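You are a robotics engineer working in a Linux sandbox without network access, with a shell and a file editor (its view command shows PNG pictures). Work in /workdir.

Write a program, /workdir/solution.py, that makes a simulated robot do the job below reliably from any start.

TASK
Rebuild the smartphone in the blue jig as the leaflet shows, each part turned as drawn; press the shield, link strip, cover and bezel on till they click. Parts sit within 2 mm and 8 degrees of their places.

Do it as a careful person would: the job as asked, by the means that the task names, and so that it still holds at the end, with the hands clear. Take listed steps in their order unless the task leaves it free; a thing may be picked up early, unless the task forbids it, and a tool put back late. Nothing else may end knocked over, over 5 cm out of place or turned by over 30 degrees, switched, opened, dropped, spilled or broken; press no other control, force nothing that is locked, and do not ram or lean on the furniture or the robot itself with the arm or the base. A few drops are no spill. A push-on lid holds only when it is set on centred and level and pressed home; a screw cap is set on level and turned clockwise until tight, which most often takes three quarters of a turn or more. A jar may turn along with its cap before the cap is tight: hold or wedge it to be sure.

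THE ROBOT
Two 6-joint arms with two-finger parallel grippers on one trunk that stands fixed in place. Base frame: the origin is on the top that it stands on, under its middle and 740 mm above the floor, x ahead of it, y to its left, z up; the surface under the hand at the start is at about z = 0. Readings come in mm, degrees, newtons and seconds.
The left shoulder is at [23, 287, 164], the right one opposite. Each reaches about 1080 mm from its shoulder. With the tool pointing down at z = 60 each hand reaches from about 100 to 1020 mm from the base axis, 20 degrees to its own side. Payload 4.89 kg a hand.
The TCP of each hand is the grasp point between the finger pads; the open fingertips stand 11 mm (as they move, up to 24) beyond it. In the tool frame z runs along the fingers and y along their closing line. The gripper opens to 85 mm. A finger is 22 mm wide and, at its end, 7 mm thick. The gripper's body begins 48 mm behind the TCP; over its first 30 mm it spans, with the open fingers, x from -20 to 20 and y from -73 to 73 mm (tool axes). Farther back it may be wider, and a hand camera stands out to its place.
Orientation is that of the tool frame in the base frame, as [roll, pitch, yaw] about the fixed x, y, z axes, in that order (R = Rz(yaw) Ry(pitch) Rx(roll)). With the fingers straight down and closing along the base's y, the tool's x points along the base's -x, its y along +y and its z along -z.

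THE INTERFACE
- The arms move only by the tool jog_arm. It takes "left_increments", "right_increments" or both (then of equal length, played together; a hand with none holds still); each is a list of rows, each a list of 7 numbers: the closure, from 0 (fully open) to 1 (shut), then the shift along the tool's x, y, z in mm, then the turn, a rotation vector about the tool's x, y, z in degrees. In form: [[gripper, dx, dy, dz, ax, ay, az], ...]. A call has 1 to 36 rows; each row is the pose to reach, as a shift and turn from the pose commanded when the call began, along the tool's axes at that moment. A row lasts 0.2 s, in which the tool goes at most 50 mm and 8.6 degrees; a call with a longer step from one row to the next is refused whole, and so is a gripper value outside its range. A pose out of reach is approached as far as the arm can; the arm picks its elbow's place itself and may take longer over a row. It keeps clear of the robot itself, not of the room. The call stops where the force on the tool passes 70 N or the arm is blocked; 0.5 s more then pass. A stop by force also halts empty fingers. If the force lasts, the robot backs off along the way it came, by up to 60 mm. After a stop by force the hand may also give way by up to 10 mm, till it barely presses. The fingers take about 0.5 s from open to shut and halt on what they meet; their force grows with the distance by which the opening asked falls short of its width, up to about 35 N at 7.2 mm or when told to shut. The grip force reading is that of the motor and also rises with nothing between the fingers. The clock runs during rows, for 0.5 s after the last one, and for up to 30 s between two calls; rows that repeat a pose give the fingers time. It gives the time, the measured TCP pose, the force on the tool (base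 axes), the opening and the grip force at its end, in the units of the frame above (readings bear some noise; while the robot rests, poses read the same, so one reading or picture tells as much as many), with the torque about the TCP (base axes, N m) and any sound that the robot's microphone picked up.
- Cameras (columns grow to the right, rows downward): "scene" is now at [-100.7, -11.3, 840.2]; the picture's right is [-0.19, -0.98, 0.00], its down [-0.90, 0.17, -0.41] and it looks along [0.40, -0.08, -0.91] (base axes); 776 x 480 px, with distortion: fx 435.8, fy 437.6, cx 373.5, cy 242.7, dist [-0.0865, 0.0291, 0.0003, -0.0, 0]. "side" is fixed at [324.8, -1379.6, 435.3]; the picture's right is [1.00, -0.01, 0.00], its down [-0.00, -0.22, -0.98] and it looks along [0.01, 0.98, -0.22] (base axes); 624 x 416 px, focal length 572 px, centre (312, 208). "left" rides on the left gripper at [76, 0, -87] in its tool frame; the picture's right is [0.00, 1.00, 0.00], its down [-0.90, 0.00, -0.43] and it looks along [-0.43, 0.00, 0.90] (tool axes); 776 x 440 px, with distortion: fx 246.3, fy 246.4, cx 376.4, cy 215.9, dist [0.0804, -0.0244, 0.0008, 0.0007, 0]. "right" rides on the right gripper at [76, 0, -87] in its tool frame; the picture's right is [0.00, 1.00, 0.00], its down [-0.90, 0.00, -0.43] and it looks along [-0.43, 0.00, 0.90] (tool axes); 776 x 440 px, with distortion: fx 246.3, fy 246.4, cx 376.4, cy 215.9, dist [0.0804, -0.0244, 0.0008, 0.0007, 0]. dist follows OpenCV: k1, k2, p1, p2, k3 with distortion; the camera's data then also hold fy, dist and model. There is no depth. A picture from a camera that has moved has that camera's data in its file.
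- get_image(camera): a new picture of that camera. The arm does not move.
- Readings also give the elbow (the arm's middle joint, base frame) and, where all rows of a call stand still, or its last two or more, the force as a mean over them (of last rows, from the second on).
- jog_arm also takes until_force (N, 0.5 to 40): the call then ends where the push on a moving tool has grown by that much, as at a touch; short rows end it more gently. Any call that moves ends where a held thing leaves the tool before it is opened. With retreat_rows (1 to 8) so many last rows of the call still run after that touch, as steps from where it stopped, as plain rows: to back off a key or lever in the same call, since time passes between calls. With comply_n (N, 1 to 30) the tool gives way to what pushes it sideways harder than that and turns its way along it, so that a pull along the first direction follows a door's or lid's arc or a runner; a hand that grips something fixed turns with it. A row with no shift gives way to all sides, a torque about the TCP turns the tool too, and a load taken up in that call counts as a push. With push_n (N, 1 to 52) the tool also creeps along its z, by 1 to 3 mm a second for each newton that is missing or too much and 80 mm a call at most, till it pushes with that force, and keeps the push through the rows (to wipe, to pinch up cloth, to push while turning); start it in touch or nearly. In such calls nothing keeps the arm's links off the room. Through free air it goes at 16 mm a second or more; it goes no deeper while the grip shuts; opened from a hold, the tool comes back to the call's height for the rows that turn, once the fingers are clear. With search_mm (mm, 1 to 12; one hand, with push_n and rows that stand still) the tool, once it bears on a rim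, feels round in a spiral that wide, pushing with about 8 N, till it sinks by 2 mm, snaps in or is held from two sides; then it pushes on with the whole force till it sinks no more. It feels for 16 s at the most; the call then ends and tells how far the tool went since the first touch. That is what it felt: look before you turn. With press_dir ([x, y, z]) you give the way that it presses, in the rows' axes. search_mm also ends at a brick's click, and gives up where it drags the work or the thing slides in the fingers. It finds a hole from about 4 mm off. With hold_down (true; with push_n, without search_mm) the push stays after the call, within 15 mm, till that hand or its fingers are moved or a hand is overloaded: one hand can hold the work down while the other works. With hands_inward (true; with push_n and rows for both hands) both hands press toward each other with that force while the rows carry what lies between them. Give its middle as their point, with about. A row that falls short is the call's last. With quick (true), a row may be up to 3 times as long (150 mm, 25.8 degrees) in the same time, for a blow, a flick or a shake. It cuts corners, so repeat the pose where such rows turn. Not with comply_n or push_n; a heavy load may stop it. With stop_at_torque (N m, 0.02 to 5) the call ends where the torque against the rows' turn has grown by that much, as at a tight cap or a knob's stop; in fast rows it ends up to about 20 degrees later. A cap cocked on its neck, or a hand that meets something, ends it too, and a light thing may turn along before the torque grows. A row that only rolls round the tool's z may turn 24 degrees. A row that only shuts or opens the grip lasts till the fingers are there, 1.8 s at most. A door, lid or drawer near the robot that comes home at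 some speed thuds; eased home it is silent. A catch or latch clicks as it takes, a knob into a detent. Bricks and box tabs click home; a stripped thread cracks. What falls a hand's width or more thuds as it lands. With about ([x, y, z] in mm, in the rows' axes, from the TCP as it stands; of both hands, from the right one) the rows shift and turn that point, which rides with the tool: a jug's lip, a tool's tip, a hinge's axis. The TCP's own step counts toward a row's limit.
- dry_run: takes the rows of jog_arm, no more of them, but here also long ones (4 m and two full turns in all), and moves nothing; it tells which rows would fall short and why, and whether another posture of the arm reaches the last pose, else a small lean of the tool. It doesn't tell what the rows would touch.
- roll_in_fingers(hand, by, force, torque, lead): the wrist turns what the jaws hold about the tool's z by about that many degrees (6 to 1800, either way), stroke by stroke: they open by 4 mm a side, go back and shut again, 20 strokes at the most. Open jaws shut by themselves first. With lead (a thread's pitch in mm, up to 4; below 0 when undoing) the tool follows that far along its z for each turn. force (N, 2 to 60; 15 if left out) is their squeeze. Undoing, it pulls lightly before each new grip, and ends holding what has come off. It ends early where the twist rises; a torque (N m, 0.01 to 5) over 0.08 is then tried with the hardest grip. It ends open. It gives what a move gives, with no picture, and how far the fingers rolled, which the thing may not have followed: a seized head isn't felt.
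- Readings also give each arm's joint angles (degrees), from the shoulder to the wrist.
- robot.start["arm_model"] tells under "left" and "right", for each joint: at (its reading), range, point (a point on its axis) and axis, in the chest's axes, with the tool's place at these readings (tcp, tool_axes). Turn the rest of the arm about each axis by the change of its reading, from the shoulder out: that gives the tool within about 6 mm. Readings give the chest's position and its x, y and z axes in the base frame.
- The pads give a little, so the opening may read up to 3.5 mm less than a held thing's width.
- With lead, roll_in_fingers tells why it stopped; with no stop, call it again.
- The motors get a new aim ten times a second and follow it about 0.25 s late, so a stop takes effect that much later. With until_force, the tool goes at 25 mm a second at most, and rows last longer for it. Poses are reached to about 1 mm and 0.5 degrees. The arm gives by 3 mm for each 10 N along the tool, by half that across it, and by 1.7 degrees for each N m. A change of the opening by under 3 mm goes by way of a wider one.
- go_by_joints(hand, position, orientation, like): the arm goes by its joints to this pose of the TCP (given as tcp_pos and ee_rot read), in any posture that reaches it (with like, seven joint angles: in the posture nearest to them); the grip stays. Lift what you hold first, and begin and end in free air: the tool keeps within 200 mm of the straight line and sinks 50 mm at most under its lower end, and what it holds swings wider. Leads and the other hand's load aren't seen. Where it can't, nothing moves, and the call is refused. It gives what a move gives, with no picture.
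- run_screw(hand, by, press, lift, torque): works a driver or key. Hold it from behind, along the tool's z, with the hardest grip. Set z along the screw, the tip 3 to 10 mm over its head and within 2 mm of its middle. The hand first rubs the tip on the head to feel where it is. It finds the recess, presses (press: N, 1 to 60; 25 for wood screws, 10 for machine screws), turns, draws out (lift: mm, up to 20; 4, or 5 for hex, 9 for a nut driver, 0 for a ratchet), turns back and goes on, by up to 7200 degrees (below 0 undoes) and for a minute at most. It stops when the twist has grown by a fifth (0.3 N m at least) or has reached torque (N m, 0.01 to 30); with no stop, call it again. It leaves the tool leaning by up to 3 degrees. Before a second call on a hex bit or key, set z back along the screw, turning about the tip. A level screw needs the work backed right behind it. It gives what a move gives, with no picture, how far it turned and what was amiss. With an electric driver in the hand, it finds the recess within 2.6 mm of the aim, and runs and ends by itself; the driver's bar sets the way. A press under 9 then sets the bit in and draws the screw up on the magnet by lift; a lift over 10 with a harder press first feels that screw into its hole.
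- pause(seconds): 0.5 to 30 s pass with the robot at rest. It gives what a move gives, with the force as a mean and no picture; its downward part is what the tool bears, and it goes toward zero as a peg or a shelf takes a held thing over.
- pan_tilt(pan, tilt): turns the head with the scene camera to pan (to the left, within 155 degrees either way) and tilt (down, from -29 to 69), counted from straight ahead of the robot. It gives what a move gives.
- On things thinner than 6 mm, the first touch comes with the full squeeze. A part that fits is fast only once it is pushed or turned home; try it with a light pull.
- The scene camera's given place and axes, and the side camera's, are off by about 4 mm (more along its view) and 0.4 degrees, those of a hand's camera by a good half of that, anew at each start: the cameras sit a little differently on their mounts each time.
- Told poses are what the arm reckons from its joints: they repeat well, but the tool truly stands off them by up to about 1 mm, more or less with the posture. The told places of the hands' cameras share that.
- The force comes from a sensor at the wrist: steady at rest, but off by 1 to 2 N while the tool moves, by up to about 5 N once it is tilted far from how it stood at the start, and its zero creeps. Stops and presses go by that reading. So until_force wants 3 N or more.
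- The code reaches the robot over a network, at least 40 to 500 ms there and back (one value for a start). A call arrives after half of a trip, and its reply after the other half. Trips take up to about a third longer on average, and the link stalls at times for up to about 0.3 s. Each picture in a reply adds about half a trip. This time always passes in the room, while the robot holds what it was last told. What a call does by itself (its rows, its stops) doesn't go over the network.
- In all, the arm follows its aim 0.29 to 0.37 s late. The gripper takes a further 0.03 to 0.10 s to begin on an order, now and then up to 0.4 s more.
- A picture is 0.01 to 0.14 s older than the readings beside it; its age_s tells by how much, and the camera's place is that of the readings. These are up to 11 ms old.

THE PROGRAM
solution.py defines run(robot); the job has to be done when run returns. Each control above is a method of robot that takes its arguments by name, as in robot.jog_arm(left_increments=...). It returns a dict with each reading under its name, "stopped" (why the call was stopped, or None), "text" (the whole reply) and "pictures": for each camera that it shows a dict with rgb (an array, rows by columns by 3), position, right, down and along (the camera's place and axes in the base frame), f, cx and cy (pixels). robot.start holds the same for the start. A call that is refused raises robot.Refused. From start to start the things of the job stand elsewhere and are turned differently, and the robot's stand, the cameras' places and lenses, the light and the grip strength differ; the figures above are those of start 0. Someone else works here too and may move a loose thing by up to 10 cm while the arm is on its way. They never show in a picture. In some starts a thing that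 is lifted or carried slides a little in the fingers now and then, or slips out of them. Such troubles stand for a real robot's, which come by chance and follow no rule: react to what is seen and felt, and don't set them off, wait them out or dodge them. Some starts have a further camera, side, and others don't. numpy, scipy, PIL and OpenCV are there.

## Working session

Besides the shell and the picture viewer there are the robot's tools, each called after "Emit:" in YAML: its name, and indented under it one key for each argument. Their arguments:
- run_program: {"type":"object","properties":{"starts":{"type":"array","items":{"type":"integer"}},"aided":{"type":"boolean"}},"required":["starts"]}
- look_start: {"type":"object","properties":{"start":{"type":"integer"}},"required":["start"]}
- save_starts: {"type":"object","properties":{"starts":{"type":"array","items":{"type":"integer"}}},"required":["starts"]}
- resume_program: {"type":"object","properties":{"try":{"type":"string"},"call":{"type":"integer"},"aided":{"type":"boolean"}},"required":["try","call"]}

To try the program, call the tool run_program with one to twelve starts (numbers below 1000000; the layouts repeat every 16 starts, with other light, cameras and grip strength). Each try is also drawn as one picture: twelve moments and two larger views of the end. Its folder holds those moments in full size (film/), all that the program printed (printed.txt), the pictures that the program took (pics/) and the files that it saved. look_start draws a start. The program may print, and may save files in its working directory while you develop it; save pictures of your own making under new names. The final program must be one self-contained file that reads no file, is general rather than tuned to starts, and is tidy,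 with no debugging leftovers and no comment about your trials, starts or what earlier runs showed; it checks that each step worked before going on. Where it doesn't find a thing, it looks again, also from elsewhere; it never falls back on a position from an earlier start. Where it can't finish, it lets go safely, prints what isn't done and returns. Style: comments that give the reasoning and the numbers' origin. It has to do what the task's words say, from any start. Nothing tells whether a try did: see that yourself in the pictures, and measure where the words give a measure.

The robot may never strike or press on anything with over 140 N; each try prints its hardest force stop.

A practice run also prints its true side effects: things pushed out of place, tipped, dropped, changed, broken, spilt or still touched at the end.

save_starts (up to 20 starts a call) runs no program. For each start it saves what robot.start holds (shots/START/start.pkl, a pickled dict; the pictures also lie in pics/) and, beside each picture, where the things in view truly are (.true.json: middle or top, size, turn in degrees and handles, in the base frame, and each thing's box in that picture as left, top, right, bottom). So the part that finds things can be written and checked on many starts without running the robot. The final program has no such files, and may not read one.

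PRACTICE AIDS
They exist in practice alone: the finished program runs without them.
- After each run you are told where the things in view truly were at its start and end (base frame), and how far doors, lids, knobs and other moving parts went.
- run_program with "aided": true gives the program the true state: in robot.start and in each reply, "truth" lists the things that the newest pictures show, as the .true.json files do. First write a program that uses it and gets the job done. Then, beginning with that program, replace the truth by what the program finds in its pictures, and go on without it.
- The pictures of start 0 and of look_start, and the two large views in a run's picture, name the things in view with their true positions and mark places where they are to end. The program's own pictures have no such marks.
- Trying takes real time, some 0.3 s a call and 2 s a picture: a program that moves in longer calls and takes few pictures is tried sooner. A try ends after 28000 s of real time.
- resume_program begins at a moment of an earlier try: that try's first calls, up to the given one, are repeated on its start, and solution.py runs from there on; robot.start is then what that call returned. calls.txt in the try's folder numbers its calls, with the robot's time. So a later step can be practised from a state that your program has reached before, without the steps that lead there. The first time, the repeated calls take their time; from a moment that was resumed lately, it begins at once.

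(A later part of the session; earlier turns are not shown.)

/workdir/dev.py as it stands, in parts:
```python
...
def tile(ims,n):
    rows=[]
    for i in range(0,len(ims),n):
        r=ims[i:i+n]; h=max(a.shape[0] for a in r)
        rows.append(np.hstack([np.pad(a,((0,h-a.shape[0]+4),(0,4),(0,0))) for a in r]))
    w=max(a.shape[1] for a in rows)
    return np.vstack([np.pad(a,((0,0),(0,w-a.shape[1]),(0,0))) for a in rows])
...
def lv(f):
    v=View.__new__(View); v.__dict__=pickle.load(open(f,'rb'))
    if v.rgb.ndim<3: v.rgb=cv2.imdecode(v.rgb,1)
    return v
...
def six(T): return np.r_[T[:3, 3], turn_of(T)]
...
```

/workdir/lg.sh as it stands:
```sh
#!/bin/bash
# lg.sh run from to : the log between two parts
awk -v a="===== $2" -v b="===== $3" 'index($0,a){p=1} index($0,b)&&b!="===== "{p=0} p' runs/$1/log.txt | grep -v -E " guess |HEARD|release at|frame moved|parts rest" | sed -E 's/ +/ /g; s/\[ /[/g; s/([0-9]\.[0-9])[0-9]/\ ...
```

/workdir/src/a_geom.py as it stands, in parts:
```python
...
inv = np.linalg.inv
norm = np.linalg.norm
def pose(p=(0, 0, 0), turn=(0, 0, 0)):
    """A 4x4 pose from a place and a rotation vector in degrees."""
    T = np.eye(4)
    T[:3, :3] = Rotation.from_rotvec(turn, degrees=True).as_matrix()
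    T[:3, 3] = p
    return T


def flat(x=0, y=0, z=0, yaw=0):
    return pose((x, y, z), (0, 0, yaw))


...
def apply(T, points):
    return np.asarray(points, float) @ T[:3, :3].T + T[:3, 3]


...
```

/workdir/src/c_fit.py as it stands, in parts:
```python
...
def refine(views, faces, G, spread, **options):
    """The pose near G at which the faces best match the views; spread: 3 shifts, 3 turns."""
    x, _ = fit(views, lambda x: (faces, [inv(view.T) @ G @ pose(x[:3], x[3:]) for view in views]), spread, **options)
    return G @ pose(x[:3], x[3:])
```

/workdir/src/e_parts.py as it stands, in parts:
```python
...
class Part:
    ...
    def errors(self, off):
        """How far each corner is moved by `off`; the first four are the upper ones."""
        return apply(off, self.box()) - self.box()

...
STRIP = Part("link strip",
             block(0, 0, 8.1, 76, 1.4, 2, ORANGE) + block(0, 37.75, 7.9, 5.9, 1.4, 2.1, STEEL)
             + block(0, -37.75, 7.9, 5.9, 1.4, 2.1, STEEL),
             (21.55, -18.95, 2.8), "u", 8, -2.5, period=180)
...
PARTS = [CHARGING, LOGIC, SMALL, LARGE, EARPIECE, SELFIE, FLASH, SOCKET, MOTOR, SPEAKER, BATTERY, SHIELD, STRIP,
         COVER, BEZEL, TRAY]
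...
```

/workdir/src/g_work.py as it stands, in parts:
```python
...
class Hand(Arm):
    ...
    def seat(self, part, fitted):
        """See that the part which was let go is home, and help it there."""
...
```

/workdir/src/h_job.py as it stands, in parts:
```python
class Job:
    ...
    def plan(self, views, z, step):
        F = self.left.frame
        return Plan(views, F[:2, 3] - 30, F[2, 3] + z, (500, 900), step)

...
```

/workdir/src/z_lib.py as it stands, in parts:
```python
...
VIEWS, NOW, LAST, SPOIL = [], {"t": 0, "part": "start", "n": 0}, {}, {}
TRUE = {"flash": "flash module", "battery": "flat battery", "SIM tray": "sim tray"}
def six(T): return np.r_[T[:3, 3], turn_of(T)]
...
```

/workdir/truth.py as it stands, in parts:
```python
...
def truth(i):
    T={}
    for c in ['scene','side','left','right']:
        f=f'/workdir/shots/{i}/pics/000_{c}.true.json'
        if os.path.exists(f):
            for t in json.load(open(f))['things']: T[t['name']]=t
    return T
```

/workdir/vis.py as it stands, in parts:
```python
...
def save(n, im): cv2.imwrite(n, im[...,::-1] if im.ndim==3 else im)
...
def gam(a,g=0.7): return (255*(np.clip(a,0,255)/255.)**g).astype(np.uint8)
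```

```bash
cd /workdir; for s in 208 212 213 214 215 216 217 221; do echo "## $s: spoils $(grep -c SPOIL runs/036_start$s/log.txt) nudges $(grep -c NUDGED runs/036_start$s/log.txt)"; grep -E "=====|SPOIL|NUDGED|TROUBLE|MOVED|SLID|STOPPED|REFUSED|TOUCHED" runs/036_start$s/log.txt | awk '/=====/{h=$0; sp=""; next} /SPOIL/{sp=$0; next} {if(h){print h, sp; h=""} print}' | sed -E 's/ +/ /g; s/\[ /[/g; s/cpu [0-9.]+//' | cut -c1-170; done
```

```text
## 208: spoils 8 nudges 6
169 ===== charging board  197 SPOIL [1.19 0. 0. ]
223 NUDGED [21.75 0. 2. ] [-2.48 0.13 -0. ] from [29.18 -56.57 5.74] to [23.88 -56.36 2.34] [0.1 -1.6 3.7]
301 ===== large camera  321 SPOIL [1.43 0. 0. ]
344 NUDGED [8.9 -1.4 3.9] [-2.16 -0.67 -0. ] from [-9.46 53.87 5.74] to [-14.86 53.37 4.74] [0.2 -0.1 2.3]
384 ===== selfie camera  404 SPOIL [0. 1.58 0. ]
431 NUDGED [0. 7. 3.8] [0.88 -3.12 -0. ] from [-4.09 65.27 7.49] to [-3.16 60.63 4.19] [2.4 0.9 3.9]
439 ===== flash  458 SPOIL [0. 1.69 0. ]
486 NUDGED [0. 7. 3.85] [-0.56 -4.16 -0. ] from [-3.98 51.91 7.58] to [-4.54 47.95 4.09] [2.2 1.6 5.4]
590 ===== battery  613 SPOIL [1.2 0. 0. ]
637 NUDGED [22.85 -17.2 4.2 ] [-2.1 -0.13 -0. ] from [18.95 -29.23 5.15] to [13.25 -28.92 3.45] [-0.5 -1.6 2.9]
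776 ===== camera bezel  796 SPOIL [-2.92 0. 0. ]
820 NUDGED [5.9 -10.2 3.4] [1.05 -2.55 0. ] from [-7.78 38.77 10.38] to [-6.27 37.07 9.68] [1. 2. 5.8]
## 212: spoils 5 nudges 4
168 ===== charging board  194 SPOIL [0. 1.63 0. ]
221 NUDGED [11.25 7.5 2. ] [-0.06 -3.45 -0. ] from [18.05 -47.56 3.88] to [17.46 -50.92 2.09] [2.9 0.4 3.5]
229 ===== logic board  250 SPOIL [-1.76 0. 0. ]
275 TROUBLE nothing was felt where it should lie
312 TOUCHED -1.29 [-0.8 -0.5 1.6]
313 TROUBLE it is not in the fingers
352 ===== small camera  372 SPOIL [0. -1.68 0. ]
396 NUDGED [0. -8. 3.9] [-0.39 1.6 -0. ] from [-19.26 30.61 5.98] to [-19.41 34.16 4.78] [-2.3 -1.6 3.4]
473 ===== selfie camera  493 SPOIL [1.78 0. 0. ]
520 NUDGED [7. 0. 3.8] [-2.5 -0.34 -0. ] from [3.79 57.65 4.75] to [-0.87 57.29 3.04] [-1.4 -1.8 3.1]
666 ===== battery  688 SPOIL [1.57 0. 0. ]
714 NUDGED [22.85 17.2 4.2 ] [-2.2 -0.02 -0. ] from [18.74 5.18 5.34] to [14.08 5.87 3.44] [-2. -2.3 6. ]
## 213: spoils 6 nudges 3
275 ===== small camera  300 SPOIL [-0.92 0. 0. ]
326 NUDGED [-8. -0.5 3.9] [1.35 -0.26 -0. ] from [-27.98 38.65 6.15] to [-23.52 38.2 4.54] [-0.5 2.8 4.1]
376 ===== earpiece  399 SPOIL [1.03 0. 0. ]
426 NUDGED [11.4 0. 4.2] [-2.02 0.33 -0. ] from [27.46 57.34 5.24] to [23.1 58.55 3.34] [-0.9 -1.3 3.1]
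590 ===== loudspeaker  613 SPOIL [0. 1.69 0. ]
645 NUDGED [-5.85 7.3 4.3 ] [-0.35 -2.87 -0. ] from [-4.38 -33.64 5.98] to [-5. -38.89 4.68] [0.8 0.3 2.8]
893 ===== SIM tray  
915 STOPPED stopped in row 7 (left hand): the held thing left the tool; the commanded pose is now the measured one [264.9 62.1 56.4] 12.8
915 TROUBLE the left hand was stopped: stopped in row 7 (left hand): the held thing left the tool; the commanded pose is now the measured one
985 TROUBLE it is not in the fingers
## 214: spoils 7 nudges 8
276 ===== large camera  298 SPOIL [-1.4 0. 0. ]
323 NUDGED [-8.9 -1.4 3.9] [3.66 -0.45 -0. ] from [-29.33 53.71 7.34] to [-24.43 54. 4.24] [-1. 2.9 4.8]
330 ===== earpiece  350 SPOIL [0. 1.52 0. ]
377 NUDGED [-0.9 6.35 4.2 ] [0.15 -2.84 -0. ] from [14.09 62.75 7.68] to [14.63 58.34 4.18] [3.1 -0.6 3.6]
385 ===== selfie camera  405 SPOIL [0. 1.78 0. ]
432 NUDGED [0. 7. 3.8] [0.06 -1.72 -0. ] from [-4.71 63.5 6.48] to [-5.18 59.59 3.99] [3.1 -0.2 3.4]
440 ===== flash  459 SPOIL [-0.94 0. 0. ]
486 NUDGED [-7. 0. 3.85] [2.36 0.12 -0. ] from [-12.18 44.04 5.05] to [-7.53 44.38 3.15] [-0.9 2.9 4. ]
494 ===== headphone socket  512 SPOIL [0. 1.63 0. ]
537 NUDGED [0. 7.7 4.1] [0.37 -2.59 -0. ] from [-22.23 -47.28 6.08] to [-20.94 -50.8 5.3 ] [5. 1.9 4.6]
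558 NUDGED [7. 0.2 4.1] [-3.98 0.5 -0. ] from [-12.28 -56.19 5.44] to [-17.84 -55.99 3.04] [-0.5 -2.3 3.2]
565 ===== vibration motor  584 SPOIL [0. 1.34 0. ]
609 NUDGED [0. 6.9 3.6] [0.21 -3.08 -0. ] from [-21.68 -34.43 5.38] to [-21.37 -37.89 3.69] [4.6 0.3 4.1]
616 ===== loudspeaker  637 SPOIL [0. -1.68 0. ]
664 NUDGED [5.85 -7.3 4.3 ] [0.07 2.35 -0. ] from [6.3 -51.14 5.49] to [6.8 -45.64 4.39] [-2.8 1.2 5.1]
## 215: spoils 10 nudges 8
194 ===== logic board  212 SPOIL [0. 1.12 0. ]
236 NUDGED [8.15 19.5 1.9 ] [-0.15 -2.01 -0. ] from [17.61 52.77 4.08] to [17.45 49.27 3.19] [4.3 0.4 4.7]
272 ===== large camera  290 SPOIL [0. -1.43 0. ]
310 NUDGED [0. -8.9 3.9] [0.29 1.84 -0. ] from [-19.78 45.58 5.89] to [-19.04 49.29 4.69] [-4.6 -2. 3.7]
317 ===== earpiece  335 SPOIL [-1.48 0. 0. ]
361 NUDGED [-11.4 0. 4.2] [2.05 0.15 -0. ] from [3. 57.75 5.45] to [7.56 57.46 3.04] [0.1 2.4 4.4]
368 ===== selfie camera  386 SPOIL [0. 1.38 0. ]
411 NUDGED [0. 7. 3.8] [-0.28 -3.32 -0. ] from [-3.69 63.49 7.58] to [-4.39 58.83 4.38] [2.2 -0.2 3.5]
450 ===== headphone socket  467 SPOIL [1.23 0. 0. ]
490 TROUBLE nothing was felt where it should lie
515 TOUCHED -0.22 [-0.1 -0.2 1.8]
517 TROUBLE it is not in the fingers
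541 ===== vibration motor  557 SPOIL [1.64 0. 0. ]
583 NUDGED [6.9 0. 3.6] [-2.79 -1.49 -0. ] from [-13.93 -42.1 5.05] to [-17.19 -43.45 3.74] [1.3 -3.9 4.4]
601 NUDGED [0. 6.9 3.6] [-0.13 -0.34 -0. ] from [-20.99 -35.7 5.58] to [-21.49 -38.36 5.49] [4.1 -0.7 3.5]
620 NUDGED [0. -6.9 3.6] [0.31 1.33 -0. ] from [-21.05 -51.35 4.69] to [-20.61 -47.84 4.79] [-5.4 -1.6 3.4]
639 NUDGED [-6.9 0. 3.6] [1.52 -0.98 -0. ] from [-27.73 -41.7 5.44] to [-23.43 -43.09 3.24] [0.4 1.7 4.1]
876 ===== SIM tray  
984 TROUBLE it does not go into its slot
## 216: spoils 7 nudges 5
245 ===== small camera  264 SPOIL [0. -0.91 0. ]
288 NUDGED [0. -8. 3.9] [-0.16 2.3 -0. ] from [-19.12 29.82 5.99] to [-19.32 34.73 5.39] [-2.8 -0.7 5. ]
331 ===== earpiece  354 SPOIL [0. 1.76 0. ]
387 TROUBLE nothing was felt where it should lie
424 TROUBLE it is not in the fingers
492 ===== flash  510 SPOIL [1.18 0. 0. ]
536 NUDGED [7. 0. 3.85] [-2.16 0.25 -0. ] from [3.82 44.04 5.25] to [-1.23 44.33 3.34] [0.6 -2.4 3.3]
643 ===== battery  662 SPOIL [-1.23 0. 0. ]
689 NUDGED [-22.85 -17.2 4.2 ] [2.98 0.01 -0. ] from [-29.81 -28.34 6.24] to [-24.17 -28.45 3.44] [-1.4 2.7 4.5]
740 ===== link strip  759 SPOIL [0. 2.8 0. ]
796 NUDGED [0. -34.7 2. ] [-0.52 -0.75 -0. ] from [22.49 -52.43 5.58] to [21.73 -53.59 4.89] [1.3 2.3 4.8]
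816 NUDGED [0. -34.7 2. ] [0.04 -1.88 -0. ] from [21.56 -51.34 5.58] to [21.77 -53.89 5.58] [2.4 2.1 4.2]
## 217: spoils 9 nudges 5
232 ===== logic board  255 SPOIL [0. 1.23 0. ]
282 NUDGED [8.15 19.5 1.9 ] [0.22 -2.21 -0. ] from [17.65 52.07 4.28] to [18.49 49.3 2.79] [3.3 -1. 4.4]
368 ===== earpiece  390 SPOIL [-1.46 0. 0. ]
418 NUDGED [-11.4 0. 4.2] [2.05 -0.57 -0. ] from [2.86 58.45 4.95] to [7.91 57.6 3.04] [-1.2 1.7 4.2]
464 ===== flash  485 SPOIL [1.6 0. 0. ]
515 NUDGED [7. 0. 3.85] [-2.84 0.32 -0. ] from [4.35 43.89 5.15] to [-0.51 44. 2.84] [-0.6 -2.7 4.1]
524 ===== headphone socket  546 SPOIL [0. 1.45 0. ]
572 NUDGED [0. 7.7 4.1] [-0.61 -2.13 -0. ] from [-20.95 -48.4 6.18] to [-21.32 -52.71 4.39] [0.8 -1.5 3.2]
656 ===== battery  676 SPOIL [-1.43 0. 0. ]
704 NUDGED [-22.85 -17.2 4.2 ] [3.44 0.16 -0. ] from [-30.26 -29.31 6.04] to [-24.56 -28.64 3.34] [-1.7 0.5 4. ]
## 221: spoils 13 nudges 11
180 ===== charging board  210 SPOIL [0. 1.8 0. ]
239 NUDGED [11.25 7.5 2. ] [0.43 -3.58 -0. ] from [17.6 -47.65 3.88] to [17.4 -51.86 2.49] [3.7 -0.4 2.7]
248 ===== logic board  272 SPOIL [-1.04 0. 0. ]
302 NUDGED [-18.65 12. 1.9 ] [2.3 -0.8 -0. ] from [-10.16 44.43 3.24] to [-5.2 43.28 1.44] [1.7 2.3 4.1]
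348 ===== large camera  373 SPOIL [-1.79 0. 0. ]
400 NUDGED [-8.9 -1.4 3.9] [3.19 -0.76 -0. ] from [-29.45 54.27 7.14] to [-24.5 54.12 4.44] [1.9 2.2 3.1]
409 ===== earpiece  432 SPOIL [1.15 0. 0. ]
458 NUDGED [11.4 0. 4.2] [-1.8 -0.35 -0. ] from [27.21 58.03 5.05] to [22.26 57.43 3.14] [0.1 -1.3 3.4]
467 ===== selfie camera  490 SPOIL [-1.38 0. 0. ]
518 NUDGED [-7. 0. 3.8] [2.62 0.12 -0. ] from [-12.16 56.94 5.24] to [-7.2 57.23 2.94] [1. 2.2 3.2]
527 ===== flash  550 SPOIL [0. -1.65 0. ]
576 NUDGED [0. -7. 3.85] [-0.34 1.84 -0. ] from [-3.85 36.26 5.68] to [-4.15 41.26 4.08] [-0.6 1.4 5.5]
584 ===== headphone socket  605 SPOIL [0. 1.29 0. ]
631 NUDGED [0. 7.7 4.1] [0.5 -2.16 -0. ] from [-21.62 -47.5 5.78] to [-20.82 -52.35 4.49] [2.3 0.3 4.3]
640 ===== vibration motor  
661 SLID
688 NUDGED [0. 6.9 3.6] [0.14 -2.71 -0. ] from [-21.67 -34.84 5.19] to [-21.6 -39.78 3.98] [2.8 0.4 4.5]
696 ===== loudspeaker  719 SPOIL [-1.15 0. 0. ]
748 NUDGED [-16.35 0. 4.3 ] [2.1 0.14 -0. ] from [-16.12 -42.24 5.25] to [-10.56 -41.83 3.15] [1. 2.5 3. ]
757 ===== battery  781 SPOIL [1.23 0. 0. ]
805 NUDGED [22.85 17.2 4.2 ] [-2.11 -0.2 -0. ] from [18.43 5.8 5.34] to [13.78 5.54 3.44] [-0.5 -1.4 3. ]
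913 ===== back cover  933 SPOIL [2.72 0. 0. ]
959 NUDGED [-20.85 59.9 3.6 ] [-2.44 -0.34 -0. ] from [-18.35 60.21 6.24] to [-21.5 59.51 5.54] [-0.2 -1. 2.8]
1028 ===== SIM tray  
1093 MOVED link strip [308.0, -102.0, 28.0] -91.0 -> [308.0, -102.0, 27.0] -91.0 3
```

```bash
cd /workdir && echo 208; ./lg.sh 036_start208 "link strip" "back cover" 190; echo 221; ./lg.sh 036_start221 "link strip" "camera bezel" 190; echo 216;  ./lg.sh 036_start216 "link strip" "back cover" 190; echo; ./lg.sh 036_start212 "logic board" "small camera" 170
```

```text
208
689 ===== link strip cpu 36.6
696 spot 0.9 [278.1 -225.3 15.4 96.5]
698 link strip at [277.3 -225.6 14.0 -84.5] ([277, -226, 14], -85, 'tilt', 0)
704 grip 8.1 8 [-0.6 -0.1 0. ] off [-0.0 0.2 -0.2]
708 in hand [-0.0 -0.9] [0.0 0] 8.1 ([308, -101, 37], -90, 'tilt', 12) [307.8 -100.7 35.6 -90. ]
708 SPOIL [0. 2.5 0. ]
720 lies [0.3 0.5 0.9 1.3 0. -0.1 ] rise [-0.0 1.9 -0.0 1.9 ] ([311, -101, 28], -89, 'tilt', 0)
727 touch 0.9 []
729 press 6 0.4 []
731 press 9 -0.1 []
733 press 12 -0.2 []
221
862 ===== link strip cpu 39.0
870 spot 0.9 [267.6 -154.2 15.7 87.8 ]
873 link strip at [267.7 -154.0 13.5 -91.3] ([268, -154, 14], -91, 'tilt', 0)
880 grip 8.0 8 [0.2 0.5 0. ] off [-0.5 0.1 0.3]
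883 in hand [-0.0 0.3] [0.2 0] 8.0 ([308, -101, 37], -90, 'tilt', 7) [307.9 -101.7 35.5 -90.3 ]
883 SPOIL [0. -2.4 0. ]
898 lies [0.0 -0.1 1.1 0.2 0. -0.7] rise [0.9 1.2 0.9 1.2] ([305, -101, 28], -91, 'tilt', 0)
906 touch 1.0 []
908 press 6 0.0 []
910 press 9 -0.2 ['snap']
913 ===== back cover cpu 40.1
919 spot 0.8 [317.4 -279.0 17.4 -87.8 ]
922 back cover at [321.1 -277.0 13.5 -91.5] ([321, -277, 15], -91, 'tilt', 0)
929 grip 60.0 60 [1.1 0.5 -0.2] off [-0.5 -0.4 0]
933 in hand [0.1 0.6] [-1.2 4] 60.0 ([327, -80, 35], -90, 'tilt', 3) [327.1 -80.4 32.8 -90.4 ]
933 SPOIL [2.7 0. 0. ]
946 lies [1.8 -0.4 0.6 0.5 -0.2 -0.4] rise [-0.1 1.1 0.1 1.4] ([326, -82, 29], -90, 'tilt', 1)
959 NUDGED [-20.8 59.9 3.6 ] [-2.4 -0.3 -0. ] from [-18.3 60.2 6.2] to [-21.5 59.5 5.5] [-0.2 -1. 2.8]
967 lies [-0.1 0.3 0.8 0.3 0.1 0.5] rise [0.4 1.3 0.3 1.2] ([327, -80, 29], -89, 'tilt', 0)
977 touch 0.5 ['snap']
216
740 ===== link strip cpu 41.0
747 spot 0.8 [131.8 -151.1 15.6 114.1]
750 link strip at [131.0 -151.6 13.6 -67.6] ([131, -151, 14], -68, 'tilt', 0)
755 grip 8.0 8 [0.3 0.2 -0.1] off [0.1 0.1 0.1]
759 in hand [-0.1 -1.3] [-0.0 -0.1] 8.0 ([259, -52, 37], -90, 'tilt', 5) [259.0 -51.9 35.8 -89.8 ]
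759 SPOIL [0. 2.8 0. ]
771 lies [0.5 0.7 1.0 -0.0 0. -0] rise [1.0 0.9 1.0 0.9] ([262, -52, 28], -90, 'tilt', 0)
778 touch 0.9 []
780 press 6 0.5 []
782 press 9 0.1 []
784 press 12 0.0 []
796 NUDGED [0. -34.7 2. ] [-0.5 -0.7 -0. ] from [22.4 -52.4 5.5] to [21.7 -53.5 4.8] [1.3 2.3 4.8]
804 lies [0.0 2. 1.3 -0.1 0. -0.1] rise [1.4 1.2 1.4 1.2] ([261, -52, 28], -90, 'tilt', 0)
816 NUDGED [0. -34.7 2. ] [0.0 -1.8 -0. ] from [21.5 -51.3 5.5] to [21.7 -53.8 5.5] [2.4 2.1 4.2]
823 lies [0.3 0. 1.0 0.8 0. 0] rise [0.4 1.6 0.4 1.6 ] ([258, -52, 28], -89, 'tilt', 0)
831 touch 0.1 ['snap']

229 ===== logic board cpu 20.8
238 spot 0.8 [279.7 169.4 17.4 -80. ]
240 logic board at [280.0 169.8 14.0 -83.6] ([280, 170, 15], -84, 'tilt', 0)
246 grip 35.9 35.8 [0.3 -0.2 -0.2] off [0.3 -0.3 -0]
250 in hand [0.1 -0.7 ] [-0.0 0] 35.9 ([308, -41, 35], -90, 'tilt', 3) [308.4 -40.5 32.6 -89.9 ]
250 SPOIL [-1.7 0. 0. ]
264 lies [-1.2 -0.0 1.5 1.6 3.3 -0.1] rise [1.9 3.0 -0.0 1] ([309, -39, 26], -90, 'tilt', 3)
275 TROUBLE nothing was felt where it should lie
282 gone 139.9476
282 changes 1.4 134.1 [([309, -45], 9243072), ([288, 149], 742947), ([258, 164], 37563)]
298 truly ([309, -40, 25], -90, 'tilt', 0)
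298 spot 0.6 [307.4 -40.3 23.1 -90. ]
298 logic board found at [308.6 -40.4 23.6 0.1 0.5 -90.1] tilt 0.4
298 way (0, 0) [-2. 0. -0.4] False 35.8
312 TOUCHED -1.2 [-0.8 -0.5 1.6]
313 WIDTH 32.9 35.8
313 TROUBLE it is not in the fingers
321 gone 23.2892
337 truly ([309, -40, 25], -90, 'tilt', 0)
337 spot 0.6 [308.3 -40.7 23.1 -90. ]
337 logic board found at [309.5 -40.6 23.5 0.4 -0.2 -90.3] tilt 0.4
352 lies [0.5 1.0 0.0 0.2 0.4 0.1] rise [0.1 0.2 -0.1 0] ([309, -40, 25], -90, 'tilt', 0)
```

```bash
cd /workdir && ./lg.sh 036_start213 "SIM tray" "" 190; echo;  ./lg.sh 036_start215 "SIM tray" "" 190;  ./lg.sh 036_start216 "earpiece" "selfie camera" 170
```

```text
893 ===== SIM tray cpu 36.9
903 spot 0.9 [211.9 101.1 15.5 -87.5]
906 SIM tray at [211.5 101.0 13.0 -88.3] ([212, 101, 14], -88, 'tilt', 0)
912 grip 16.4 16.4 [0. -0.1 0.3] off [-0.2 -0.2 -0.2]
915 STOPPED stopped in row 7 (left hand): the held thing left the tool; the commanded pose is now the measured one [264.9 62.1 56.4] 12.8
915 TROUBLE the left hand was stopped: stopped in row 7 (left hand): the held thing left the tool; the commanded pose is now the measured one
926 gone 97.8538
926 changes 0.8 89.3 [([257, 55], 1651515), ([224, 102], 93535), ([217, 86], 6550)]
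942 truly ([257, 54, 12], -92, 'tilt', 53)
942 spot 0.5 [257.2 54.7 7.7 -87.5]
942 NOT THERE what lies there looks more like the camera bezel
956 spot 0.3 [178.1 68.5 15.5 -87.5]
956 NOT THERE it is not to be seen there
968 truly ([257, 54, 12], -92, 'tilt', 53)
968 spot 0.5 [248.9 63.7 34.7 87.5]
968 SIM tray found at [245.3 65.1 36.6 0.6 30.3 77.5] tilt 28.0
968 way (0, -2) [-13. 0. -1.] True 16.4
985 WIDTH 14.0 16.4
985 TROUBLE it is not in the fingers
994 gone 10.98485
1010 truly ([257, 54, 12], -92, 'tilt', 53)
1010 spot 0.6 [257.5 54.0 7.7 -97.3 ]
1010 SIM tray found at [255.8 54.0 6.9 -33.4 23.1 -92.2] tilt 36.2
1010 way (90, -3) [0. -17.8 -5.3] False 21.6
1028 grip 21.6 21.6 [-0.1 -0.3 -0.1] off [0.2 -0.2 -1.3]
1032 in hand [-0.5 2.8] [-0.4 -4.7] 21.6 ([208, 101, 23], -80, 'tilt', 84) [211.6 100.9 18.2 -88.4]
1038 FAILED SIM tray it could not be fitted

876 ===== SIM tray cpu 48.9
883 spot 0.9 [158.5 48.9 16.1 -68.1]
886 SIM tray at [158.4 48.7 13.8 -64.4] ([159, 49, 14], -64, 'tilt', 0)
891 grip 16.3 16.4 [0. -0.2 1. ] off [-0.2 0.2 -0.2]
894 in hand [0.3 -0.9] [0.0 -0.1] 16.3 ([350, -34, 27], -89, 'tilt', 4) [348.9 -34.0 26. -90.1 ]
908 nose 0 0 [-29.2 21.6 0] [-0.7 0.8 1.2]
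936 nose 0 0.6 [-28.3 21.8 0.1] [-0.8 -0.5 1. ]
949 nose 0 -0.6 [-29.8 21.9 -0.4] [0. 1.8 0.7]
958 nose -0.8 0 [-26.2 21.0 0] [0. 0.2 0.6]
965 nose 0.8 0 [-29.6 22.5 -0.2] [-0.1 1.1 0.6]
973 nose 0 1.2 [-30.0 22.3 1] [0.2 1.2 0.9]
983 nose 0 -1.2 [-30.1 21.9 -2.1] [0. 1. 1.]
984 TROUBLE it does not go into its slot
997 gone 15.25287
1005 spot 0.9 [158.5 48.8 16.1 -68.1]
1007 SIM tray at [158.8 48.6 13.9 -62.5 ] ([159, 49, 14], -63, 'tilt', 0)
1012 grip 16.3 16.4 [-0.5 0.3 1. ] off [0.2 -0. 0]
1016 in hand [0.3 -0.3] [-0.0 -0.2] 16.3 ([349, -34, 27], -89, 'tilt', 2) [348.6 -33.7 26.4 -90.1 ]
1026 nose 0 0 [-19.0 21.8 0.5] [0. 0.7 1.4]
1037 pushed [-31.3 21.9 -2.1] [0.8 1.1 0.4]
1044 cap 18.2 [-0.1 -0.2] 0.744405
331 ===== earpiece cpu 23.1
340 spot 0.8 [370.2 133.8 17.9 117. ]
345 earpiece at [369.9 133.7 13.6 -65.5 ] ([370, 134, 15], -66, 'tilt', 0)
351 grip 10.0 10 [0.3 0.2 -0.1] off [0.1 0.1 -0]
354 in hand [-0.3 -0.8] [0.1 -0.1] 10.0 ([335, -45, 34], -90, 'tilt', 2) [334.8 -45.5 31.6 -90. ]
354 SPOIL [0. 1.7 0. ]
376 lies [0.2 1.4 1.9 22.5 0.2 3.1] rise [-0.3 3.3 -0.2 3.5] ([336, -45, 27], -87, 'tilt', 22)
387 TROUBLE nothing was felt where it should lie
394 gone 88.8868
394 changes 1.8 102.9 [([337, -48], 988301), ([378, 120], 95566), ([461, 32], 8128)]
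410 truly ([335, -45, 25], -90, 'tilt', 0)
410 spot 0.9 [334.4 -45.8 29. 90. ]
410 earpiece found at [334.3 -45.6 23. 1.7 1.8 90.3] tilt 2.3
410 way (90, 0) [-0. -0. 3.5] False 19.8
424 WIDTH 17.5 19.8
424 TROUBLE it is not in the fingers
431 gone 38.18447
431 changes 1.6 30.3 [([310, -9], 146479), ([254, -54], 76408), ([218, -23], 72701)]
447 truly ([335, -44, 25], -90, 'tilt', 0)
447 spot 0.9 [334.0 -44.5 26. 90. ]
447 earpiece found at [334.2 -44.9 23.6 2.6 2.9 90.3] tilt 3.5
459 lies [-0.7 -0.1 0.0 1.4 0.3 0.3] rise [-0.0 0.1 -0.1 0] ([335, -44, 25], -90, 'tilt', 0)
```

```bash
cd /workdir && python3 - <<'E'
import glob,re,collections
C=collections.Counter(); odd=[]
for f in sorted(glob.glob('runs/0[23]*/log.txt')):
    part=None; last=None
    for l in open(f):
        if '=====' in l:
            if last: 
                k=(part,'snap' in last); C[k]+=1
                if not k[1]: odd.append((f[5:18],part,last.strip()))
            part=l.split('===== ')[1].split(' cpu')[0]; last=None
        if re.match(r'\d+\s+(touch|press) ',l): last=l
print(C); [print(o) for o in odd]
E
ls runs/036_start208 | grep strip; ls runs/036_start216 | grep strip;  ls runs/036_start221 | grep strip; cat t54.py
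```

```text
Counter({('steel shield', True): 20, ('back cover', True): 19, ('link strip', True): 18, ('camera bezel', True): 18, ('camera bezel', False): 2, ('link strip', False): 1})
('028_start101/', 'camera bezel', '1774  press 12 -0.7 []')
('030_start205/', 'camera bezel', '2003  press 12 -1.2 []')
('036_start208/', 'link strip', '733  press 12 -0.2 []')
119_link_strip_overlook.pkl
120_link_strip_measure.pkl
121_link_strip_measure.pkl
122_link_strip_slip.pkl
123_link_strip_slip.pkl
124_link_strip_inspect.pkl
125_link_strip_inspect.pkl
128_link_strip_overlook.pkl
129_link_strip_measure.pkl
130_link_strip_measure.pkl
131_link_strip_slip.pkl
132_link_strip_slip.pkl
133_link_strip_inspect.pkl
134_link_strip_inspect.pkl
135_link_strip_inspect.pkl
136_link_strip_inspect.pkl
137_link_strip_inspect.pkl
138_link_strip_inspect.pkl
129_link_strip_overlook.pkl
130_link_strip_measure.pkl
131_link_strip_measure.pkl
132_link_strip_slip.pkl
133_link_strip_slip.pkl
134_link_strip_inspect.pkl
135_link_strip_inspect.pkl
from t51 import *
def pairs():
    out=[]
    for r in sorted(glob.glob('runs/030*')):
        if r[-3:] in('205','208'): continue
        fs=sorted(glob.glob(r+'/*_inspect.pkl')); fr=frames(r)
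        for i in range(0,len(fs),2): out.append((fs[i].split('/')[-1][4:-12].replace('_',' '),fs[i:i+2],fr))
    return out
VAR={'now':(1,(2.0,1.6,1.2,1.0,.8,.8,.8)),'g16':(1.6,(2.0,1.6,1.2,1.0,.8,.8,.8)),'g16x':(1.6,np.geomspace(2,.8,12))}
def job(a):
    name,fs,fr=a; V=[lv(f) for f in fs]; p=[q for q in PARTS if q.name==name][0]; t=V[0].truth.get(TRUE.get(name,name))
    m=six(inv(V[0].tool)@V[0].T); f=min(fr,key=lambda x:norm(m-x[0]))[1]; seat=pose(f[:3],f[3:])@p.seat; out={}
    for n,(g,b) in VAR.items():
        dev.GAIN=lambda b:g
        off=inv(seat)@refine(V,p.faces,seat,[2,2,2,4,4*(p is not STRIP),4],inner=True,blurs=b); e=p.errors(off)
        out[n]=[np.abs(e[:4,2]).max(),np.abs(e[4:,:2]).max()]
    return name,t and t['tilt'],out
if __name__=='__main__':
    R=Pool(2).map(job,pairs())
    for p in PARTS[:-1]:
        print(f'{p.name[:10]:10s}',*[f"{n} {np.array([o[n] for m,t,o in R if m==p.name and t==0] or [[0,0]]).mean(0)}{np.array([o[n] for m,t,o in R if m==p.name and t==0] or [[0,0]]).max(0)}" for n in VAR])
    for m,t,o in R:
        if t and m not in('steel shield','link strip','back cover','camera bezel'): print(m[:6],t,[round(o[n][0],1) for n in VAR],end='; ')
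```

```bash
cd /workdir && sed -n 1,14p t48.py | cut -c1-220; grep -n "GAIN" dev.py t51.py | head -3; cat > t60.py <<'E'
from dev import *
import re
def frames(r):
    out=[]
    for l in open(r+'/log.txt'):
        m=re.search(r'mount (\[.*?\]) frame (\[.*?\])',l)
        if m: out.append((np.array(eval(m[1])),np.array(eval(m[2]))))
    return out
def frame_of(r,v):
    m=six(inv(v.tool)@v.T); f=min(frames(r),key=lambda x:norm(m-x[0]))[1]; return pose(f[:3],f[3:])
if __name__=='__main__':
  ims=[]
  for r in sorted(glob.glob('runs/036*')):
    fs=sorted(glob.glob(r+'/*link_strip_inspect.pkl'))
    for i in range(0,len(fs),2):
        V=[lv(f) for f in fs[i:i+2]]; seat=frame_of(r,V[0])@STRIP.seat; t=V[0].truth['link strip']
        o=[apply(inv(seat),t['centre'])[:2]]
        sp=[2,2,2,4,0,4]
        for G,k in ((seat,dict(inner=True)),(seat,dict(haste=1.6,blurs=np.geomspace(3,.8,12))),(seat,dict(haste=1.6,blurs=np.geomspace(3,.8,12),inner=True))):
            o.append(six(inv(seat)@refine(V,STRIP.faces,G,sp,**k))[:3])
        print(r[-3:],*o)
        if r[-3:] in('208','216','221'): ims.append(np.hstack([V[1].plan(seat@flat(z=3),24,100,0.2),V[0].plan(seat@flat(z=3),24,100,0.2)]))
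  save('/tmp/a.png',gam(tile(ims,6),0.7))
E
python3 t60.py
```

```text
from dev import *
import re,sys
def frames(r):
    log=open(r+'/log.txt').read()
    return [(eval(a),eval(b)) for a,b in re.findall(r'mount (\[.*?\]) frame (\[.*?\])',log)]
if __name__=='__main__':
    ims=[]
    for s in (205,202):
        r=f'runs/030_start{s}'; f=frames(r)[1][1]; F=pose(f[:3],f[3:])
        V=[lv(x) for x in sorted(glob.glob(r+'/*_start_survey.pkl'))]
        P=Plan(V,F[:2,3]-30,F[2,3]+MAT_TOP,(500,900),1)
        ims.append(label(P.rgb[::-1,::-1].astype(np.uint8),f'{s} {len(V)}'))
    save('tmp/a.png',tile(ims,1))
208 [-0.46  2.84] [-0.    1.03  1.42] [-0.14  2.63  1.56] [-0.02  2.57  1.45]
212 [-0.6   0.99] [-0.48  0.36  1.34] [-0.62  0.43  1.49] [-0.49  0.5   1.37]
213 [-0.56  0.02] [-0.34 -0.4   1.3 ] [-0.45 -0.48  1.45] [-0.3  -0.41  1.42]
214 [0.73 0.87] [0.16 0.52 1.43] [0.04 0.51 1.57] [0.16 0.54 1.48]
215 [0.21 1.56] [0.13 0.44 0.59] [0.67 0.55 1.84] [0.75 0.56 1.76]
216 [0.02 4.15] [0.64 0.1  0.95] [0.54 3.81 1.13] [0.69 3.88 1.07]
216 [0.02 3.15] [0.28 0.99 1.37] [0.19 2.74 1.48] [0.32 2.81 1.44]
216 [0.02 0.15] [0.41 0.07 0.74] [0.64 0.11 1.53] [0.76 0.18 1.45]
217 [0.57 0.15] [ 0.64 -0.1   1.08] [ 0.59 -0.12  1.5 ] [ 0.75 -0.15  1.36]
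221 [-0.97 -3.06] [-0.19  0.08  1.11] [-0.35 -2.83  1.34] [-0.24 -2.82  1.1 ]
```

View /tmp/a.png

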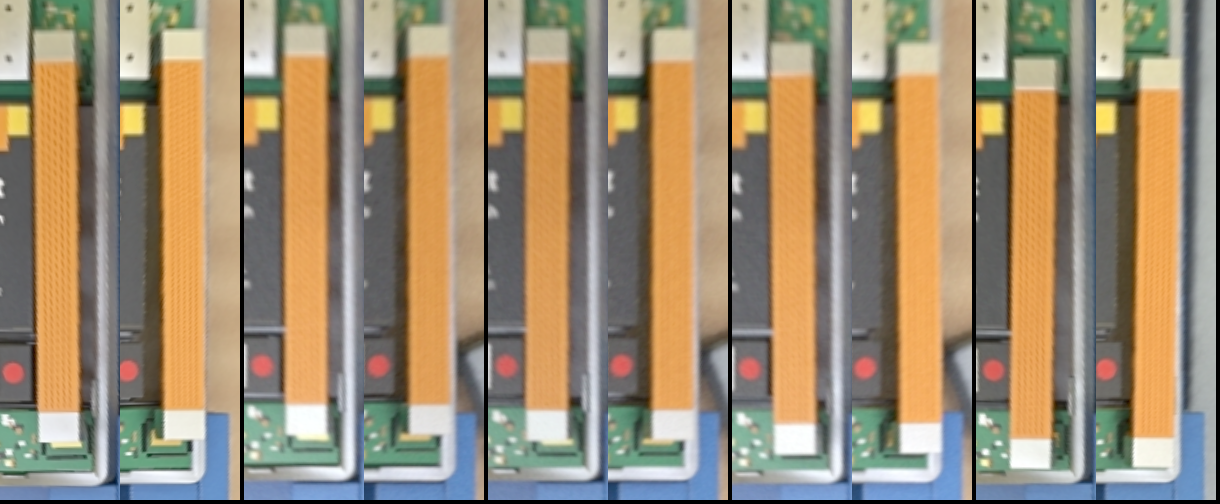

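```bash
cd /workdir && cat runs/0[123]*/log.txt | grep HEARD | awk '{print $4,$5 ~ /^[a-z]/ ? $5 : ""}' | sort | uniq -c; nproc; cat > t61.py <<'E'
from t60 import *
from multiprocessing import Pool
TRUE = {"flash": "flash module", "battery": "flat battery", "SIM tray": "sim tray"}
def job(a):
    r,name,fs=a; V=[lv(f) for f in fs]; p=[q for q in PARTS if q.name==name][0]; t=V[0].truth.get(TRUE.get(name,name))
    if not t: return None
    seat=frame_of(r,V[0])@p.seat; out=[]
    for k in (dict(),dict(haste=1.6,blurs=np.geomspace(3,.8,12))):
        off=inv(seat)@refine(V,p.faces,seat,[2,2,2,4,4*(p is not STRIP),4],inner=True,**k); e=p.errors(off)
        c=apply(off,(0,0,p.hi[2]/2))[:2]-apply(inv(seat),t['centre'])[:2]
        out+=[np.abs(e[:4,2]).max(),np.abs(c).max(),np.abs(e[4:,:2]).max()]
    return name,t['tilt'],out
if __name__=='__main__':
    J=[]
    for r in sorted(glob.glob('runs/036*')):
        fs=sorted(glob.glob(r+'/*_inspect.pkl'))
        J+=[(r,fs[i].split('/')[-1][4:-12].replace('_',' '),fs[i:i+2]) for i in range(0,len(fs),2)]
    R=[x for x in Pool(2).map(job,J) if x]
    for p in PARTS[:-1]:
        a=np.array([o for m,t,o in R if m==p.name and t<=1] or [[0]*6]); b=np.array([o for m,t,o in R if m==p.name and t>1] or [[0]*6])
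        print(f'{p.name[:10]:10s} flat max',a.max(0).round(1),'tilted min rise',b.min(0)[[0,3]].round(1),'max xy',b.max(0)[[1,4]].round(1))
E
python3 t61.py
```

```text
      2 pop 
     75 snap 
2
charging b flat max [0.6 1.  0.9 0.6 1.  1.2] tilted min rise [2.1 2.1] max xy [0.6 0.6]
logic boar flat max [0.6 0.7 0.9 0.6 0.8 0.9] tilted min rise [2.2 2.2] max xy [1. 1.]
small came flat max [0.7 1.  1.1 0.8 1.  1.2] tilted min rise [1.2 1.3] max xy [0.4 0.4]
large came flat max [0.9 1.1 1.  0.9 1.1 1.1] tilted min rise [1.5 1.7] max xy [0.5 0.5]
earpiece   flat max [0.6 0.9 0.9 0.6 0.9 1. ] tilted min rise [0.8 1.7] max xy [0.7 0.8]
selfie cam flat max [0.7 1.2 1.  0.8 1.2 1. ] tilted min rise [1.7 1.7] max xy [1.4 1.4]
flash      flat max [0.7 0.9 1.3 0.7 0.9 1.3] tilted min rise [1.6 1.9] max xy [0.8 0.8]
headphone  flat max [0.5 0.7 1.2 0.5 0.7 1.2] tilted min rise [1.9 1.9] max xy [0.8 0.8]
vibration  flat max [0.9 0.5 1.  0.9 0.5 1.2] tilted min rise [1.5 1.8] max xy [3.4 3.3]
loudspeake flat max [0.6 1.1 1.2 0.5 1.1 1.2] tilted min rise [1.5 1.6] max xy [0.6 0.6]
battery    flat max [0.5 1.2 0.9 0.8 1.1 0.9] tilted min rise [1.4 1.4] max xy [0.4 0.5]
steel shie flat max [1.8 1.  0.9 1.8 0.9 0.9] tilted min rise [0 0] max xy [0 0]
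link strip flat max [1.8 4.1 1.1 1.8 1.  3.9] tilted min rise [0 0] max xy [0 0]
back cover flat max [1.6 0.8 2.2 1.7 0.8 2.3] tilted min rise [0 0] max xy [0 0]
camera bez flat max [2.  2.6 2.4 2.1 1.  2.9] tilted min rise [0 0] max xy [0 0]
```

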